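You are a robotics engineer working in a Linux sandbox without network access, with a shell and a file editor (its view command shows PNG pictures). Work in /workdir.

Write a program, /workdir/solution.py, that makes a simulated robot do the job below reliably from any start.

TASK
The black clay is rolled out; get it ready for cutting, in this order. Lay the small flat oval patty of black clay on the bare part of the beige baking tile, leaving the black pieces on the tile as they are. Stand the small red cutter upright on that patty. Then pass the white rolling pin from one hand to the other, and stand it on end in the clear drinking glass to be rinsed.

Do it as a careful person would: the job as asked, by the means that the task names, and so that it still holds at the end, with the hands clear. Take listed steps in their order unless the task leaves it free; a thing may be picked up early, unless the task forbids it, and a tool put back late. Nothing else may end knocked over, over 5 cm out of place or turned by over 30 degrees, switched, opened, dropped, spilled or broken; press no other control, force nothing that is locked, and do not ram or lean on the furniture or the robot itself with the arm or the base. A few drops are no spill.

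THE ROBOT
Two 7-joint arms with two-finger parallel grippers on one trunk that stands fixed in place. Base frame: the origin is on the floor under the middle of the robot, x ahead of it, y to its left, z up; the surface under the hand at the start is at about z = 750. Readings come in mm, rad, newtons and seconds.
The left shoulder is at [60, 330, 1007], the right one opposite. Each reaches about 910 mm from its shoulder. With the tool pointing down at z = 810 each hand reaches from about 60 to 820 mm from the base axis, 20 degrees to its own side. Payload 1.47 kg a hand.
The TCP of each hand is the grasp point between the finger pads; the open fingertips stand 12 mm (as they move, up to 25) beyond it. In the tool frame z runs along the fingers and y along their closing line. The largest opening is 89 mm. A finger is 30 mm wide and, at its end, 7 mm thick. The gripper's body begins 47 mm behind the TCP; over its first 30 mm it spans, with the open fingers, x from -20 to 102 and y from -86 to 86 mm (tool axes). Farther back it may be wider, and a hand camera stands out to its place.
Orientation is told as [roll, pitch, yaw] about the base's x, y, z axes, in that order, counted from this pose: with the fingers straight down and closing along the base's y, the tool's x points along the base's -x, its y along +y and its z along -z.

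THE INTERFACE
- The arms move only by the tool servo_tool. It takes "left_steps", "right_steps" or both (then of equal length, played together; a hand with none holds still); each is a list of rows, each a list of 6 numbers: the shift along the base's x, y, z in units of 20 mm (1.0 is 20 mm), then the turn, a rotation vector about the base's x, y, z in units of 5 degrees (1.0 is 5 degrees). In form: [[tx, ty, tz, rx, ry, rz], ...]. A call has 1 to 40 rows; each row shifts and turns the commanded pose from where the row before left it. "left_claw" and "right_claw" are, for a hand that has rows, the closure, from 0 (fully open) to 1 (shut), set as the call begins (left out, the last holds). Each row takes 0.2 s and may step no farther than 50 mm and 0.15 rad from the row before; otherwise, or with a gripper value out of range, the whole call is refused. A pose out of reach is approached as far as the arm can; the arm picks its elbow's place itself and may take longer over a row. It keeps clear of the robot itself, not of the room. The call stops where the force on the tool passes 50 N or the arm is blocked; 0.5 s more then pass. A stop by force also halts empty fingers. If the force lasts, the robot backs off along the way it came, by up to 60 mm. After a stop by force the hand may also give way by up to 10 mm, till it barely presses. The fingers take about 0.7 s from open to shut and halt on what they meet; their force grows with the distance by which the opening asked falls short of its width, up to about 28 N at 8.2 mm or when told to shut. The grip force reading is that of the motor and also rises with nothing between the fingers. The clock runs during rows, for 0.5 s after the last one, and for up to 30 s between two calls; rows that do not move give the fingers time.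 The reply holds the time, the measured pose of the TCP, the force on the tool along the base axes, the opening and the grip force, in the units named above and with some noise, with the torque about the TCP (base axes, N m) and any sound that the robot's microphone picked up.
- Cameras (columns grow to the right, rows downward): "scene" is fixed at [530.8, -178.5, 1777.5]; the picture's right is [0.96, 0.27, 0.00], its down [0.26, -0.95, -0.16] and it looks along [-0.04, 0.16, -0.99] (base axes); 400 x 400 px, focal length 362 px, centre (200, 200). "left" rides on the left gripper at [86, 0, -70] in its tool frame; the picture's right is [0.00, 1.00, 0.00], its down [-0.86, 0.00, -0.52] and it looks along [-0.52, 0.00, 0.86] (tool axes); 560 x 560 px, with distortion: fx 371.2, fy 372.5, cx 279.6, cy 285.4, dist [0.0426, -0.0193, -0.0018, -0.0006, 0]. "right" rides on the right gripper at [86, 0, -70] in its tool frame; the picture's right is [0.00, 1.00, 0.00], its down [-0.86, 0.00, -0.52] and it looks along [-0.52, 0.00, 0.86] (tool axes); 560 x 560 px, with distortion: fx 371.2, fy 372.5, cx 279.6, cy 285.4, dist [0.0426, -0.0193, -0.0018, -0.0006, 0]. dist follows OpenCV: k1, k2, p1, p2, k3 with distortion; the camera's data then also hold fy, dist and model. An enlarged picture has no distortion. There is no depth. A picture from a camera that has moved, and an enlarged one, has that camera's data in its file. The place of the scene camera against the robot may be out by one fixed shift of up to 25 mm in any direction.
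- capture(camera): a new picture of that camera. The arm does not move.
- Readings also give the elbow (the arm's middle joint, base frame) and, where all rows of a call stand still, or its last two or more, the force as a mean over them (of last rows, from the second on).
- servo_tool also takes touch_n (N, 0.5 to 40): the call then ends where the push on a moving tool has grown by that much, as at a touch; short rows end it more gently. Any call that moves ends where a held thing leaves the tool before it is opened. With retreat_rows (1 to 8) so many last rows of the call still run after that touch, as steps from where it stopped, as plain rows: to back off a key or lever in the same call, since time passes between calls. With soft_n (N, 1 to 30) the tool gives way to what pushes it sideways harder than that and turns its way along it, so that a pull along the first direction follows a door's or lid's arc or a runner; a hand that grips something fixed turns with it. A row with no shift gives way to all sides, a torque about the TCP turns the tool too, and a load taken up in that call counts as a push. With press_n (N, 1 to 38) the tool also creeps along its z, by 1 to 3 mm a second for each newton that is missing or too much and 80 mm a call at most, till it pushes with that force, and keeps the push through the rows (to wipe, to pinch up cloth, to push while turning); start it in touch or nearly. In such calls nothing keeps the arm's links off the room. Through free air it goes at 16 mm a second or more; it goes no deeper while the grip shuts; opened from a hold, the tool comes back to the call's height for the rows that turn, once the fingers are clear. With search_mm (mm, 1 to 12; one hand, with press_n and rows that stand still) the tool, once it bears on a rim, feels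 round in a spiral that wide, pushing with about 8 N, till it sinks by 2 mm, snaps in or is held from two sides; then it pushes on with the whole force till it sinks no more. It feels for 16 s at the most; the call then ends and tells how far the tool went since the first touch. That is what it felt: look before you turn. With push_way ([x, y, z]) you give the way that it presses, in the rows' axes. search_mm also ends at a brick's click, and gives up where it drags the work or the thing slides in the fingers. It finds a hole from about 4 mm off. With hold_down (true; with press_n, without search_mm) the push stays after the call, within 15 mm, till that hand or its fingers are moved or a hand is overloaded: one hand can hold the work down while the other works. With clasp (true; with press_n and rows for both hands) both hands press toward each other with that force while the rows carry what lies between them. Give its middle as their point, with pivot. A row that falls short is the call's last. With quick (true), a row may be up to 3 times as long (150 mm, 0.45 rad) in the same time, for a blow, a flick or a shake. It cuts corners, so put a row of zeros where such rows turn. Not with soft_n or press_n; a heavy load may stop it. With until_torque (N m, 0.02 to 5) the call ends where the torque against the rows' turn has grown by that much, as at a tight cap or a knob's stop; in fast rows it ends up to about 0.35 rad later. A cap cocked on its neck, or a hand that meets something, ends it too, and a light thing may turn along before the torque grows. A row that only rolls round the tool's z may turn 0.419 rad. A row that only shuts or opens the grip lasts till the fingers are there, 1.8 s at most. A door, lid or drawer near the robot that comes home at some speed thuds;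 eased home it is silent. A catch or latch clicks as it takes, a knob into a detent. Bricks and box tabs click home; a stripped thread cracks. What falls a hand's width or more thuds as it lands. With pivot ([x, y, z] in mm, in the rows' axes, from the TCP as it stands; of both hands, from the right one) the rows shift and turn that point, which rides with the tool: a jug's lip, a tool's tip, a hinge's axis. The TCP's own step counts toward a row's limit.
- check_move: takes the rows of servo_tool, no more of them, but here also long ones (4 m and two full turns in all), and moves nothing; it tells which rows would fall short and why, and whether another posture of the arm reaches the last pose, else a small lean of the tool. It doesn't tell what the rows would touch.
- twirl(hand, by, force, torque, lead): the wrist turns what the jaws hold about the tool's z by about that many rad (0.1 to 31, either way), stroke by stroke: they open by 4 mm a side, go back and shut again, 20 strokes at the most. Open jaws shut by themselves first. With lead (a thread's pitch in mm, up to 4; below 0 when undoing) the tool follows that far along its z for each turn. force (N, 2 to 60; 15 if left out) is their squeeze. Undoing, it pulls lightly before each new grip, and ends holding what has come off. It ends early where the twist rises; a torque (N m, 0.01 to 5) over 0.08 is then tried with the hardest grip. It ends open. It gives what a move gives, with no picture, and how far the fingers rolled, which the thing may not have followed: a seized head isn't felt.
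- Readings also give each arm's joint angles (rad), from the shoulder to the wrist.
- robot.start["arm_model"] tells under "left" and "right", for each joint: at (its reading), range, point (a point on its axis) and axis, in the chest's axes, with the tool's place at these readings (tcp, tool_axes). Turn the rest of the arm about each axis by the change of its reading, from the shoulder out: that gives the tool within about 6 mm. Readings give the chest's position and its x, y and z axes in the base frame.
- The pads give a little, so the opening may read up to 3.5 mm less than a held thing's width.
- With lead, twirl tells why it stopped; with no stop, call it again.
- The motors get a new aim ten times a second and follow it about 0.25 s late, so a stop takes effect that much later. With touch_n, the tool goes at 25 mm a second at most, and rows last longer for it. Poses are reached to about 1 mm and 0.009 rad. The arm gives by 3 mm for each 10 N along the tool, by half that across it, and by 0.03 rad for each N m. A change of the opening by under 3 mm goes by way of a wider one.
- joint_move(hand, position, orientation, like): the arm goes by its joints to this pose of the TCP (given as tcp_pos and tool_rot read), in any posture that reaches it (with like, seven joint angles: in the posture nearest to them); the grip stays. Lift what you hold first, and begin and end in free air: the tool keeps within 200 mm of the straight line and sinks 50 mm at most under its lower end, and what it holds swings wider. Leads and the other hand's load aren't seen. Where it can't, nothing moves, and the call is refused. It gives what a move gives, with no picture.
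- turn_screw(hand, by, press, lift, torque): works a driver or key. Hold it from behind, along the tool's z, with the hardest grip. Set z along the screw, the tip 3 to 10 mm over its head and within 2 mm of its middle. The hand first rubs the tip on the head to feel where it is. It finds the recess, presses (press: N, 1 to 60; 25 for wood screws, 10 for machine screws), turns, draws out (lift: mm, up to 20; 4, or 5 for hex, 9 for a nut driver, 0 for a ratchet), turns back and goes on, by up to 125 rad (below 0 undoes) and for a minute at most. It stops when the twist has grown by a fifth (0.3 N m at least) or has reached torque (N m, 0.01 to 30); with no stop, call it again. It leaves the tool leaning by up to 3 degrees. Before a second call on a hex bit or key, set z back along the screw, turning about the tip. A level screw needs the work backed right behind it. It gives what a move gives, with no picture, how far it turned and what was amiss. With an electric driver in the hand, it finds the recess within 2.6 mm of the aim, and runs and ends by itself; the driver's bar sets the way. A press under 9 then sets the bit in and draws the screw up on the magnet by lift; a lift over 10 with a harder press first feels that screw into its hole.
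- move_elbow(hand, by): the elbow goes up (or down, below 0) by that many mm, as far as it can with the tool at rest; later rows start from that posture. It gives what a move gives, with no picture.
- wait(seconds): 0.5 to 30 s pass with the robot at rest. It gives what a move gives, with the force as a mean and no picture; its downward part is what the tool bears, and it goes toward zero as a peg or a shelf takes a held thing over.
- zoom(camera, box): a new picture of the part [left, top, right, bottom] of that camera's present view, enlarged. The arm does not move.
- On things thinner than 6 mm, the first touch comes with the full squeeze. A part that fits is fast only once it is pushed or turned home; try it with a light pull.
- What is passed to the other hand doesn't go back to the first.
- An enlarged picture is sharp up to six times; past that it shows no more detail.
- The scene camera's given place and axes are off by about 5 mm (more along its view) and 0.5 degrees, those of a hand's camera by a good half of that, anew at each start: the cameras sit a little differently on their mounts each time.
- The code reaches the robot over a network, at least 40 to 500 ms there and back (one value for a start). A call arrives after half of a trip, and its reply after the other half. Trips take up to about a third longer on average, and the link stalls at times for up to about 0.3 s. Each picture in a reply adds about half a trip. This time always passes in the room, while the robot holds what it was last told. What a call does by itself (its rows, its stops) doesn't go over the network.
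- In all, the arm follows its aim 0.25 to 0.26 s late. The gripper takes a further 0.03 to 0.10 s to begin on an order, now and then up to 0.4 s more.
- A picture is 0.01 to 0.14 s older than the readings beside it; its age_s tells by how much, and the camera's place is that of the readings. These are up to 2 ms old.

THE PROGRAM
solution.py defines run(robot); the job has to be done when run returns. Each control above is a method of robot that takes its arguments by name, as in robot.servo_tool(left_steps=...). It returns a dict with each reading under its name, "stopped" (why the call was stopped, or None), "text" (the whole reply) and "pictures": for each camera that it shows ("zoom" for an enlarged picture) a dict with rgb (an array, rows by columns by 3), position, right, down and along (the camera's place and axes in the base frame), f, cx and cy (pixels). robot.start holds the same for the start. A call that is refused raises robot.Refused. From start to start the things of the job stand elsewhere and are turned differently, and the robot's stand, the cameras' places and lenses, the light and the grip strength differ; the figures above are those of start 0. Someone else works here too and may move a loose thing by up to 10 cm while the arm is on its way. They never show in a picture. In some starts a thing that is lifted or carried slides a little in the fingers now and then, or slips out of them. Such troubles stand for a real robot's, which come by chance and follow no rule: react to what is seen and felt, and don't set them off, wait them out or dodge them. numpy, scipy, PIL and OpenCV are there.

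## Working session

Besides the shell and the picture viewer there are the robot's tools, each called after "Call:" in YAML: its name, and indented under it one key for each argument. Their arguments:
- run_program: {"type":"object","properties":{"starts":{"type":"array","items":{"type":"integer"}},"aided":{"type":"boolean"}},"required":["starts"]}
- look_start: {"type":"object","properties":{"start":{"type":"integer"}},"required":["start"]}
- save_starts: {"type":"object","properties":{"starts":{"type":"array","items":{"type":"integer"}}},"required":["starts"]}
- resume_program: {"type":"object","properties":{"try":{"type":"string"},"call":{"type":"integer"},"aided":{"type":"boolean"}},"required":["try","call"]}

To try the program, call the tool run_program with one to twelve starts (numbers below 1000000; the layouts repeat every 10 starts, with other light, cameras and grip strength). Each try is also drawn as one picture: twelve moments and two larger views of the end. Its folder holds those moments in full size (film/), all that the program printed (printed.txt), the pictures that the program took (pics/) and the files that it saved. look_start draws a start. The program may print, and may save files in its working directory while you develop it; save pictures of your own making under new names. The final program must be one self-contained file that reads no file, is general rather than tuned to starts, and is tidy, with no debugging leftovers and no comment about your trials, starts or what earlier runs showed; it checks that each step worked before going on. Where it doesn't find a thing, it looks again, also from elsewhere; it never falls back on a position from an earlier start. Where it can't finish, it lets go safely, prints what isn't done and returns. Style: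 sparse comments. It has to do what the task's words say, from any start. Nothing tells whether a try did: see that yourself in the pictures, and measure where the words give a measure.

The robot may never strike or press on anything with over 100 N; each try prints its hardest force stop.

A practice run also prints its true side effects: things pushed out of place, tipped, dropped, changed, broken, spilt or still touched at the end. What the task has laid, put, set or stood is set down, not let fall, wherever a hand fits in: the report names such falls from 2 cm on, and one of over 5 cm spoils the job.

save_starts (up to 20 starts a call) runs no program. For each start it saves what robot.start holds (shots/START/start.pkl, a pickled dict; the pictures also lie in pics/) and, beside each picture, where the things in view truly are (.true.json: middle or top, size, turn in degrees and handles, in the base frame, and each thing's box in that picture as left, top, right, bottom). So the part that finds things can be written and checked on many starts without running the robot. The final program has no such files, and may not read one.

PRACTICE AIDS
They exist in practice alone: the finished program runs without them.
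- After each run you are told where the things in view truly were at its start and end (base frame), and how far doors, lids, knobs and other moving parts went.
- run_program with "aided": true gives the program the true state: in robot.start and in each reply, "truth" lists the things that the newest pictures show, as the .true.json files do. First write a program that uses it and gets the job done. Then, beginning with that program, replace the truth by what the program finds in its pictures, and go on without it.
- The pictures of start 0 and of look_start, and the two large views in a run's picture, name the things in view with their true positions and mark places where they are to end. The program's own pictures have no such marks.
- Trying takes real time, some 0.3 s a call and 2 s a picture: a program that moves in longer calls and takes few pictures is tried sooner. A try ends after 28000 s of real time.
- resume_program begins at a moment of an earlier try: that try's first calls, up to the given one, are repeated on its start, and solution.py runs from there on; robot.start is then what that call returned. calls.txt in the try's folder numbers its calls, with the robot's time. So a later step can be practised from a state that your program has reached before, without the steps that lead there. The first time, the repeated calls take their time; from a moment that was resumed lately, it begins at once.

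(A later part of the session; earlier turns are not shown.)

```bash
cd /workdir && cat tmp/build.sh && wc -l src/* && cat src/a_see.py
```

```text
cd /workdir/src; if [ "$1" = final ]; then cat a_see.py b_do.py > ../solution.py; else cat a_see.py b_do.py c_dev.py $1 > ../solution.py; fi; cd /workdir; python3 -m py_compile solution.py && wc -l solution.py
  491 src/a_see.py
  666 src/b_do.py
   61 src/c_dev.py
   25 src/f1.py
   39 src/f2.py
   40 src/f3.py
   21 src/t1.py
    1 src/t1b.py
 1344 total
"""Lay the clay patty on the tile, stand the red cutter on it, and put the rolling pin in the glass.

Lengths are in mm and angles in degrees. All places come from the two hand cameras.
"""
from collections import namedtuple

import cv2
import numpy as np
from scipy import ndimage
from scipy.optimize import least_squares
from scipy.spatial.transform import Rotation

# Sizes of the things.
TILE_HEIGHT = 6.0
PATTY_LENGTH, PATTY_WIDTH, PATTY_HEIGHT = 46.0, 22.0, 6.5
CUTTER_HEIGHT, CUTTER_RADIUS = 13.0, 6.75
PIN_LENGTH, PIN_RADIUS = 225.0, 14.0
GLASS_HEIGHT, GLASS_RADIUS, GLASS_FLOOR = 91.0, 38.5, 12.0

# The robot.
FULL_OPENING, FINGER_WIDTH = 89.0, 30.0
TOOL_DOWN = np.diag([-1.0, 1.0, -1.0])
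CAMERA = np.array([86.0, 0.0, -70.0])
CAMERA_AXES = np.array([[0, 1, 0], [-0.8565, 0, -0.5162], [-0.5162, 0, 0.8565]]).T
UP = np.array([0.0, 0.0, 1.0])

Calibration = namedtuple('Calibration', 'mount table tint')
Thing = namedtuple('Thing', 'centre heading')
Patch = namedtuple('Patch', 'centre radius')
Blob = namedtuple('Blob', 'cells centre heading length width area')
Cutter = namedtuple('Cutter', 'centre axes misfit')
Top = namedtuple('Top', 'centre axis clearness')


def turn(order, angles):
    return Rotation.from_euler(order, angles, degrees=True).as_matrix()


def tool_axes(angles):
    """Yaw 180 has the camera on the far side; a negative tilt swings the fingers toward the camera's side."""
    return turn('ZY', [angles[0], -angles[1]]) @ TOOL_DOWN


def level(heading):
    return np.array([np.cos(np.radians(heading)), np.sin(np.radians(heading)), 0.0])


def heading_of(vector):
    return float(np.degrees(np.arctan2(vector[1], vector[0])))


def at_height(point, z):
    return np.array([point[0], point[1], z], float)


def apart(a, b):
    return float(np.hypot(a[0] - b[0], a[1] - b[1]))


def skew(a, b):
    """The angle between two undirected lines."""
    return abs((a - b + 90) % 180 - 90)


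def fingertip(opening):
    return float(np.interp(opening, [0, 18, 31, 44, 62, 89], [24.8, 25.3, 25.1, 23.8, 20.5, 12.5]))


def blur(image, sigma):
    return cv2.GaussianBlur(np.float32(image), (0, 0), sigma)


def disc(diameter):
    size = int(diameter) | 1
    return cv2.getStructuringElement(cv2.MORPH_ELLIPSE, (size, size))


def shade(image):
    return np.log(image.mean(-1) + 12)


def warmth(image):
    return np.log((image[..., 0] + 12) / (image[..., 2] + 12))


def redness(image):
    r, g, b = np.moveaxis(np.log(image + 6), -1, 0)
    return (r + 0.5 * b - 1.5 * g) * ((b - g < 0.3 * (r - g) + 0.08) & (b - g > -0.22 - 0.15 * (r - g)))


# ---------------------------------------------------------------- pictures

class View:
    """A hand camera's picture."""

    def __init__(self, picture, tcp, opening, calibration):
        self.rgb = np.float32(picture['rgb'])
        self.lens = np.array([[picture['f'], 0, picture['cx'] - 0.5],
                              [0, picture.get('fy', picture['f']), picture['cy'] - 0.5], [0, 0, 1]])
        self.dist = np.array(picture.get('dist', np.zeros(5)), float)
        self.tool = Rotation.from_matrix(
            np.array([picture['right'], picture['down'], picture['along']]).T @ CAMERA_AXES.T).as_matrix()
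        self.tcp, self.opening = np.array(tcp, float), opening
        self.adopt(calibration)

    def adopt(self, calibration):
        mount, self.table, self.tint = calibration
        self.pos = self.tcp + self.tool @ (CAMERA + CAMERA_AXES @ mount[:3])
        self.rot = self.tool @ CAMERA_AXES @ Rotation.from_rotvec(mount[3:]).as_matrix()

    def project(self, points):
        c = (points - self.pos) @ self.rot
        x, y = (np.clip(c[..., i] / np.maximum(c[..., 2], 1e-3), -1.2, 1.2) for i in (0, 1))
        k1, k2, p1, p2, k3 = self.dist
        r2 = x * x + y * y
        gain = 1 + r2 * (k1 + r2 * (k2 + r2 * k3))
        bent = np.stack([x * gain + 2 * p1 * x * y + p2 * (r2 + 2 * x * x),
                         y * gain + 2 * p2 * x * y + p1 * (r2 + 2 * y * y)], -1)
        return bent * np.diag(self.lens)[:2] + self.lens[:2, 2]

    def on_plane(self, pixels, point, normal=UP):
        flat = cv2.undistortPoints(np.array(pixels, float).reshape(-1, 1, 2), self.lens, self.dist)[:, 0]
        rays = np.c_[flat, np.ones(len(flat))] @ self.rot.T
        return self.pos + rays * ((point - self.pos) @ normal / (rays @ normal))[:, None]

    def uncovered(self):
        """The pixels that the hand's own fingers leave free."""
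        mask = np.zeros(self.rgb.shape[:2], np.uint8)
        mask[2:-2, 2:-2] = 1
        half, tip = self.opening / 2, fingertip(self.opening) + 2
        finger = ((half - 2, tip), (half + 11, tip), (half - 2, -40), (half + 22, -40))
        link = ((half + 3, tip - 40), (half + 22, tip - 40), (half + 32, -44), (max(half - 22, 0), -44))
        for outline in (finger, link):
            for side in (-1, 1):
                corners = np.array([(x, side * y, z) for x in (-18, 18) for y, z in outline])
                pixels = self.project(self.tcp + corners @ self.tool.T)
                cv2.fillConvexPoly(mask, cv2.convexHull(np.int32(pixels)), 0)
        return mask

    def sample(self, points):
        """Colours at a 2-D array of points in space, and which of the points are in sight."""
        u, v = np.moveaxis(np.float32(self.project(points)), -1, 0)
        colours = cv2.remap(self.rgb, u, v, cv2.INTER_LINEAR, borderMode=cv2.BORDER_REPLICATE)
        return colours, cv2.remap(self.uncovered(), u, v, cv2.INTER_NEAREST) > 0


class Grid:
    """A level square of points. From row to row they advance along the heading."""

    def __init__(self, centre, half, step, heading=0.0):
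        self.centre, self.step, self.axes = np.array(centre, float), step, np.array([level(heading), level(heading + 90)])
        self.middle = int(half / step)
        self.points = self.place(np.moveaxis(np.indices((2 * self.middle + 1,) * 2), 0, -1))

    def place(self, cells):
        return self.centre + (np.array(cells, float) - self.middle) * self.step @ self.axes

    def peak(self, score):
        cell = np.unravel_index(np.argmax(score), score.shape)
        return self.place(cell), float(score[cell])


def table_pixels(image, seen):
    """The pixels of the commonest bright colour."""
    logs = np.log(image + 12)
    green = logs[..., 1] - (logs[..., 0] + logs[..., 2]) / 2
    light, warm = shade(image), warmth(image)
    mask = seen & (light > np.percentile(light[seen], 70) - 0.6)
    return mask & (np.abs(warm - np.median(warm[mask])) < 0.2) & (np.abs(green - np.median(green[mask])) < 0.06)


def calibrate(views, centre, height_known):
    """The camera's mount error and the table's height with which its grain coincides in all views, and its warmth."""
    state = np.r_[np.zeros(6), centre[2]]
    spread = np.array([3, 3, 3, 0.005, 0.005, 0.005, 1e-4 if height_known else 10])
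    for step, sigma in [(2, 3)] * 4 + [(2, 1.5)] * 4 + [(1, 2)] * 3 + [(1, 1.2)] * 6:
        grid = Grid(at_height(centre, state[6]), 210, step)
        grains, masks, shifts = [], [], []
        for view in views:
            view.adopt(Calibration(state[:6], state[6], 0))
            image, seen = view.sample(grid.points)
            grain = blur(shade(image), sigma) - blur(shade(image), 2.5 * sigma)
            grains.append(grain / np.sqrt(blur(grain ** 2, 4 * sigma) + 0.004 ** 2))
            masks.append(ndimage.minimum_filter(table_pixels(blur(image, sigma), seen), int(4 * sigma) + 1))
            rays = grid.points[::2, ::2] - view.pos
            moves = np.stack(np.broadcast_arrays(*view.rot.T, *[np.cross(a, rays) for a in view.rot.T], -UP), -2)
            shifts.append(moves[..., :2] - moves[..., 2:] * (rays[..., :2] / rays[..., 2:])[..., None, :])
        normal, pull = np.diag(spread ** -2.0), np.zeros(7)
        for i in range(len(views)):
            for j in range(i):
                diff = grains[i] - grains[j]
                weight = ((masks[i] & masks[j]) / (0.1 + blur(diff ** 2, 4 * sigma)) ** 2)[::2, ::2].ravel()
                slope = np.stack(np.gradient(grains[i] + grains[j]), -1)[::2, ::2] / (2 * step)
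                jacobian = np.einsum('rcka,rca->rck', shifts[j] - shifts[i], slope).reshape(-1, 7)
                normal += (jacobian.T * weight) @ jacobian
                pull -= (jacobian.T * weight) @ diff[::2, ::2].ravel()
        state += np.linalg.solve(normal, pull)
    grained = masks[0] & masks[1] & (blur(grains[0] * grains[1], 5) > 0.4)
    tints = np.concatenate([warmth(view.sample(grid.points)[0])[grained & mask] for view, mask in zip(views, masks)])
    return Calibration(state[:6], float(state[6]), float(np.median(tints)))


# ---------------------------------------------------------------- finders

def blobs(mask, seen, grid):
    """Cells, centre, heading, length, width and area of each blob that is wholly in sight."""
    labels, _ = ndimage.label(mask)
    cut = set(labels[~ndimage.binary_erosion(seen, iterations=2)].tolist())
    for label, cells in ndimage.value_indices(labels, ignore_value=0).items():
        if label not in cut and len(cells[0]) > 12:
            points = grid.place(np.transpose(cells))
            spread, axes = np.linalg.eigh(np.cov(points[:, :2].T))
            width, length = 4 * np.sqrt(np.abs(spread))
            yield Blob(cells, points.mean(0), heading_of(axes[:, 1]), length, width, len(points) * grid.step ** 2)


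def find_patty(view, near, reach):
    """A black oval of about the patty's size, on the table or on the tile. The cutter may be on it or beside it."""
    grid = Grid(near, reach + 40, 0.4 if reach < 60 else 0.8)
    image, seen = view.sample(grid.points)
    light, red = blur(shade(image), 0.8), redness(image) > 0.33
    size = int(30 / grid.step) | 1
    dark = seen & (light < cv2.morphologyEx(light, cv2.MORPH_CLOSE, np.ones((size, size), np.uint8)) - 0.55)
    cutter = ndimage.binary_fill_holes(cv2.dilate(np.uint8(red), disc(2.4 / grid.step)))
    shapes = [cv2.morphologyEx(np.uint8(ndimage.binary_fill_holes(mask)), cv2.MORPH_OPEN, disc(8 / grid.step))
              for mask in (dark | red, dark & ~cutter)]
    found = []
    for blob in (blob for shape in shapes for blob in blobs(shape, seen, grid)):
        if not (37 < blob.length < 58 and 14 < blob.width < 29 and blob.length > 1.5 * blob.width):
            continue
        local = (grid.points - blob.centre) @ turn('z', blob.heading)
        oval = np.hypot(2 * local[..., 0] / blob.length, 2 * local[..., 1] / blob.width)
        inside, around = (oval < 0.8) & ~cutter, (oval > 1.2) & (oval < 1.5) & seen & ~cutter
        share = (oval[blob.cells] < 1.05).mean()
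        if not (inside.any() and around.any() and share > 0.94):
            continue
        contrast = np.percentile(light[around], 25) - np.percentile(light[inside], 70)
        if contrast > 0.4 and np.ptp(np.log(image[inside].mean(0) + 12)) < 0.3:
            on_tile = np.percentile(warmth(image[around]), 70) < view.tint - 0.1
            centre = view.on_plane([view.project(blob.centre)], (view.table + TILE_HEIGHT * on_tile + 3) * UP)[0]
            misfit = abs(blob.length - PATTY_LENGTH) + abs(blob.width - PATTY_WIDTH)
            found.append((contrast - 0.04 * misfit + 10 * share, Thing(centre, blob.heading)))
    return max(found, key=lambda f: f[0])[1] if found else None


def shows_held_patty(view, shift):
    """Whether black clay is between the fingertips, at that shift along the tool's x."""
    points = view.tcp + np.array([[(shift + x, y, 20.0) for x in (-6, 0, 6) for y in (-3, 3)]]) @ view.tool.T
    return np.median(shade(view.sample(points)[0])) < np.percentile(shade(view.rgb), 70) - 0.5


def find_bare_tile(view, near, reach, patty=None):
    """The widest plain pale circle that has black pieces beside it. With a patty, that and the cutter are overlooked."""
    grid = Grid(near, reach + 80, 1.0)
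    image, seen = view.sample(grid.points)
    image = cv2.medianBlur(image, 5)
    light = blur(shade(image), 1)
    plain = (np.hypot(*np.gradient(light)) < 0.025) & (warmth(blur(image, 2)) < view.tint - 0.1)
    plain &= seen & (light > np.percentile(light[seen], 80) - 0.5)
    if patty is not None:
        local = (grid.points - patty.centre) @ turn('z', patty.heading)
        plain |= np.hypot(local[..., 0] / (PATTY_LENGTH / 2 + 9), local[..., 1] / (PATTY_WIDTH / 2 + 10)) < 1
        plain |= (cv2.dilate(np.uint8(redness(image) > 0.33), disc(15)) > 0) & (np.linalg.norm(local, axis=-1) < 65)
    specks, _ = ndimage.label(~plain)
    plain |= (np.bincount(specks.ravel()) < 50)[specks]
    room = ndimage.distance_transform_edt(np.pad(plain, 1))[1:-1, 1:-1]
    black = seen & (cv2.morphologyEx(light, cv2.MORPH_BLACKHAT, np.ones((21, 21), np.uint8)) > 0.6)
    room *= cv2.boxFilter(np.float32(black), -1, (151, 151), normalize=False) > 400
    spot, radius = grid.peak(blur(room, 4) * (np.linalg.norm(grid.points - near, axis=-1) <= reach))
    return Patch(spot, radius) if radius > 30 else None


def find_red_spot(view, near, reach):
    """The red blob of the cutter's size."""
    grid = Grid(near, reach + 30, 0.6)
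    image, seen = view.sample(grid.points)
    red = cv2.morphologyEx(np.uint8(redness(image) > 0.28), cv2.MORPH_CLOSE, disc(5))
    found = [b for b in blobs(ndimage.binary_fill_holes(red), seen, grid)
             if 55 < b.area < 360 and b.length < 30 and b.width > 6]
    return min(found, key=lambda b: abs(b.area - 160), default=None)


ROUND = np.array([level(a)[:2] for a in np.arange(0, 360, 7.5)])


def cutter_parts():
    """Flange, tapered tube and the two ears, each a convex set of points about the cutter's middle."""
    def rings(*pairs):
        return np.vstack([np.c_[radius * ROUND, np.full(len(ROUND), z)] for z, radius in pairs])
    ear = np.array([(x, side * y, z) for x, y in ((5.5, 1.6), (9.1, 1.1)) for side in (-1, 1) for z in (4.9, 6.5)])
    return [rings((6.5, CUTTER_RADIUS), (4.8, CUTTER_RADIUS)), rings((4.8, 5.9), (-3.8, 5.5), (-6.5, 4.5)),
            ear, ear * [-1, -1, 1]]


CUTTER_PARTS = cutter_parts()
CUTTER_POINTS = np.vstack(CUTTER_PARTS)


def red_outline(view):
    red = ndimage.binary_fill_holes(blur(np.clip(redness(blur(view.rgb, 0.6)), 0, 0.7), 1.2) > 0.37)
    red = cv2.morphologyEx(np.uint8(red), cv2.MORPH_OPEN, np.ones((5, 5), np.uint8))
    red = cv2.morphologyEx(red, cv2.MORPH_CLOSE, disc(15))
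    outlines = cv2.findContours(red, cv2.RETR_EXTERNAL, cv2.CHAIN_APPROX_NONE)[0]
    best = max(outlines, key=cv2.contourArea, default=None)
    if best is None or cv2.contourArea(best) < 3000:
        return None
    return np.array(best[::max(1, len(best) // 200), 0], float)


def fit_cutter(sightings, centre, axes, spread):
    """Fit the cutter's silhouette to (view, outline) pairs. Spread: of the guess, in shift and in turn about its axes."""
    def pose(x):
        return centre + x[:3], axes @ Rotation.from_rotvec(x[3:], degrees=True).as_matrix()

    def gaps(x):
        middle, rot = pose(x)
        out = []
        for view, outline in sightings:
            reach = outline @ ROUND.T
            beyond = [(reach - (view.project(middle + part @ rot.T) @ ROUND.T).max(0)).max(1) for part in CUTTER_PARTS]
            out.append(np.min(beyond, 0) * ((centre - view.pos) @ view.rot[:, 2]) / view.lens[0, 0])
        return np.concatenate(out)

    def residuals(x):
        gap = gaps(x)
        return np.r_[gap / (1 + (gap / 0.15) ** 2) ** 0.25, 0.3 * x / spread]

    fit = least_squares(residuals, np.zeros(6), x_scale=[1, 1, 1, 10, 10, 10], max_nfev=25, ftol=1e-4)
    return Cutter(*pose(fit.x), float(np.minimum(np.abs(gaps(fit.x)), 0.8).mean()))


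def find_cutter(views, height):
    """The cutter's pose in enlarged pictures from two sides: standing, lying or upside down, with its middle near that height."""
    sightings = [(view, red_outline(view)) for view in views]
    if any(outline is None for _, outline in sightings):
        return None
    centre = views[0].on_plane([sightings[0][1].mean(0)], height * UP)[0]

    def best_of(guesses, spread):
        return min((fit_cutter(sightings, centre, turn('ZYZ', g), np.r_[10, 10, 10, spread]) for g in guesses),
                   key=lambda c: c.misfit)

    best = best_of([(0, 0, spin) for spin in range(0, 180, 30)], [3, 3, 90])
    if best.misfit > 0.22:
        lying = best_of([(h, 90, spin) for h in range(0, 360, 45) for spin in (60, 120)], [20, 20, 60])
        inverted = best_of([(0, 180, spin) for spin in range(0, 180, 45)], [3, 3, 90])
        best = min(best, lying, inverted, key=lambda c: c.misfit)
    return best if best.misfit < 0.38 else None


def follow_cutter(view, known):
    """The cutter's pose in one enlarged picture, if it is still much as it was."""
    outline = red_outline(view)
    if outline is None:
        return None
    centre = view.on_plane([outline.mean(0)], known.centre)[0]
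    seen = fit_cutter([(view, outline)], centre, known.axes, np.array([10, 10, 0.1, 3, 3, 10]))
    same = apart(seen.centre, known.centre) < 5 and seen.axes[:, 2] @ known.axes[:, 2] > 0.95
    return seen if same and seen.misfit < 0.38 else None


def find_held_cutter(view, expected):
    """The cutter's pose between the fingers. The pads mirror its red, so the outline near them is left out."""
    outline = red_outline(view)
    if outline is None:
        return None
    ahead, across, along = view.tool.T
    spots = view.on_plane(outline, expected.centre - 3.5 * along, along)
    sideways, forward = (spots - view.tcp) @ across, (spots - spots.mean(0)) @ ahead
    outline = outline[np.abs(sideways) < np.where(forward > 3, 3.2, 5.2)]
    if len(outline) < 25:
        return None
    spread = np.array([3, 3, 4, 8, 8, 30])
    best = min((fit_cutter([(view, outline)], expected.centre + shift * along, expected.axes, spread)
                for shift in (0, -3, 3)), key=lambda c: c.misfit)
    return best if best.misfit < 0.3 else None


def find_bar(view, centre, reach, headings, step):
    """The best level white bar of the pin's size, and the length of it that shows."""
    def across(image, size, shift=0):
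        return np.roll(cv2.blur(image, (int(size / step) | 1, 3)), int(round(shift / step)), 1)

    best = None
    for heading in headings:
        grid = Grid(centre, reach + PIN_LENGTH / 2 + 10, step, heading)
        image, seen = view.sample(grid.points)
        white = np.clip((view.tint - warmth(image) - 0.08) / 0.27, 0, 1) * np.clip((image.mean(2) - 45) / 30, 0, 1)
        white, seen = np.float32(white * seen), np.float32(seen)
        flank = np.maximum(*[across(white, 6, side * (PIN_RADIUS + 5)) for side in (-1, 1)])
        core = np.minimum(*[across(white, 10, side * 6) for side in (-1, 1)])
        votes = np.minimum(core - 0.75 * flank - 0.22, 0.45) / 0.45 * (across(seen, 22) > 0.99)
        votes += 0.1 * (across(white, 27) - flank)
        score = cv2.boxFilter(votes, -1, (1, int(PIN_LENGTH / step) | 1), normalize=False, borderType=cv2.BORDER_CONSTANT)
        away = np.linalg.norm(grid.points - centre, axis=-1)
        middle, shown = grid.peak(np.where(away <= reach, step * blur(score, 0.7) - 0.02 * away, -1e3))
        if best is None or shown > best[1]:
            best = Thing(middle, heading), shown
    return best


def find_pin(view, near, reach, heading=None):
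    """The lying pin. With a heading it is only followed from there, and a part of it in sight will do."""
    if heading is None:
        pin, _ = find_bar(view, near, reach, range(0, 180, 5), 3.0)
    else:
        pin, _ = find_bar(view, near, reach, heading + np.arange(-12, 13, 3), 2.0)
    pin, shown = find_bar(view, pin.centre, 10, pin.heading + np.arange(-3, 3.1, 1), 1.0)
    return pin if shown > (120 if heading is None else 60) else None


def find_pin_top(view, pivot, length, side, leans):
    """The top of a pin that rises from the pivot by about that length and may lean to the side, and its direction."""
    guesses = np.array([(shift, lean, rise) for shift in (-3, 0, 3) for lean in np.radians(leans)
                        for rise in length + np.arange(-48, 49, 1.5)])
    shift, lean, rise = guesses.T[..., None]
    axes = UP * np.cos(lean) + side * np.sin(lean)
    tops = pivot + shift * side + rise * axes
    sight = (tops - view.pos) / np.linalg.norm(tops - view.pos, axis=1, keepdims=True)
    across = np.cross(sight, axes) / np.linalg.norm(np.cross(sight, axes), axis=1, keepdims=True)
    tops, axes, across, upward = (v[:, None] for v in (tops, axes, across, np.cross(across, sight)))
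    arc, shaft = np.radians(np.linspace(25, 155, 16))[:, None], np.linspace(-62, -10, 10)[:, None]
    outward = np.cos(arc) * across + np.sin(arc) * upward
    radial = outward - (outward * axes).sum(-1, keepdims=True) * axes
    cap = tops + PIN_RADIUS / 2 * (outward - axes + radial / np.linalg.norm(radial, axis=-1, keepdims=True))

    def colours(points):
        return np.log(view.sample(points)[0] + 12)

    score = -np.minimum(np.ptp(colours(cap - 2.5 * outward), axis=-1) / 0.4, 1).mean(1) / 2
    for step in (1, 2.5):
        inner, outer = (colours(cap + d * outward).min(-1) for d in (-step, step))
        score += np.clip((inner - outer) / 0.4, -1, 1).mean(1) / 4
    for sign in (-1, 1):
        inner, outer = (colours(tops + shaft * axes + sign * (PIN_RADIUS + d) * across) for d in (-2.5, 2.5))
        score += np.minimum(np.linalg.norm(inner - outer, axis=-1) / 0.3, 1).mean(1) / 4
    score -= np.minimum(np.abs(np.diff(colours(tops + shaft * axes), axis=1)).max(-1) / 0.3, 1).mean(1)
    best = int(np.argmax(score - 0.004 * np.abs(shift[:, 0])))
    return Top(tops[best, 0], axes[best, 0], float(score[best]))


def find_rim(view, near, reach, least=0.5):
    """The glass's rim, a thin dark ring at the height of near. Least: the share of it that has to show."""
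    grid = Grid(near, reach + 55, 1.0)
    span = np.hypot(*(np.indices((101, 101)) - 50))
    rim, inner, outer = (np.float32(np.exp(-(span - GLASS_RADIUS - d) ** 2 / 2)) for d in (0, -5, 5))
    rim, inner, outer = rim / rim.sum(), inner / inner.sum(), outer / outer.sum()
    image, seen = view.sample(grid.points)
    line = cv2.morphologyEx(blur(shade(image), 0.7), cv2.MORPH_BLACKHAT, disc(9))
    seen = np.float32(ndimage.binary_erosion(seen, iterations=3))
    score = cv2.filter2D(np.minimum(line / 0.25, 1) * seen, -1, rim - (inner + outer) / 2)
    score /= np.maximum(cv2.filter2D(seen, -1, rim), 0.6)
    centre, share = grid.peak(score * (np.linalg.norm(grid.points - near, axis=-1) <= reach))
    return Patch(centre, GLASS_RADIUS) if share > least else None


def blackish(view, image):
    return shade(image) < np.percentile(shade(view.rgb), 70) - 0.7


def lies_on_tile(view, point):
    """Whether the ground round a thing is the tile, which is less warm in colour than the table."""
    image = view.sample(np.array([[point + radius * level(a) for a in range(0, 360, 10)] for radius in (20, 25)]))[0]
    bright = ~blackish(view, image)
    return np.sum(bright & (warmth(image) < view.tint - 0.1)) > 0.72 * bright.sum()


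def clutter(view, points, on_tile=False):
    """For each point of the table's or the tile's plane, whether something stands out of it there."""
    image, seen = view.sample(points)
    logs = np.log(image + 12)
    warm, green = warmth(image) - view.tint, logs[..., 1] - (logs[..., 0] + logs[..., 2]) / 2
    odd = ((warm < -0.14) & (not on_tile)) | (warm > 0.35) | (np.abs(green - 0.02) > 0.09)
    return seen & (odd | blackish(view, image))


def find_free_spot(view, near, reach, radius):
    """The nearest place with that much bare table round it, or else the freest. Crumbs only count from close by."""
    grid = Grid(at_height(near, view.table), reach + radius, 1.5)
    taken = clutter(view, grid.points) | ~view.sample(grid.points)[1]
    things, crumbs = (grid.step * ndimage.distance_transform_edt(np.pad(~mask, 1))[1:-1, 1:-1]
                      for mask in (ndimage.binary_opening(taken, np.ones((3, 3))), taken))
    away = np.linalg.norm(grid.points - grid.centre, axis=-1)
    return grid.peak(np.minimum(np.minimum(things, 2 * crumbs), radius) - 0.05 * away - 1e3 * (away > reach))[0]


def finger_room(view, point, yaw, opening, on_tile):
    """The area of other things under the two fingers of a hand that comes down on that point."""
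    along, across = np.meshgrid(np.arange(-17, 17.1), np.r_[np.arange(0, 12), -np.arange(0, 12) - 0.01])
    across += np.copysign(opening / 2 - 0.5, across)
    return int(clutter(view, point + along[..., None] * level(yaw) + across[..., None] * level(yaw + 90), on_tile).sum())
```

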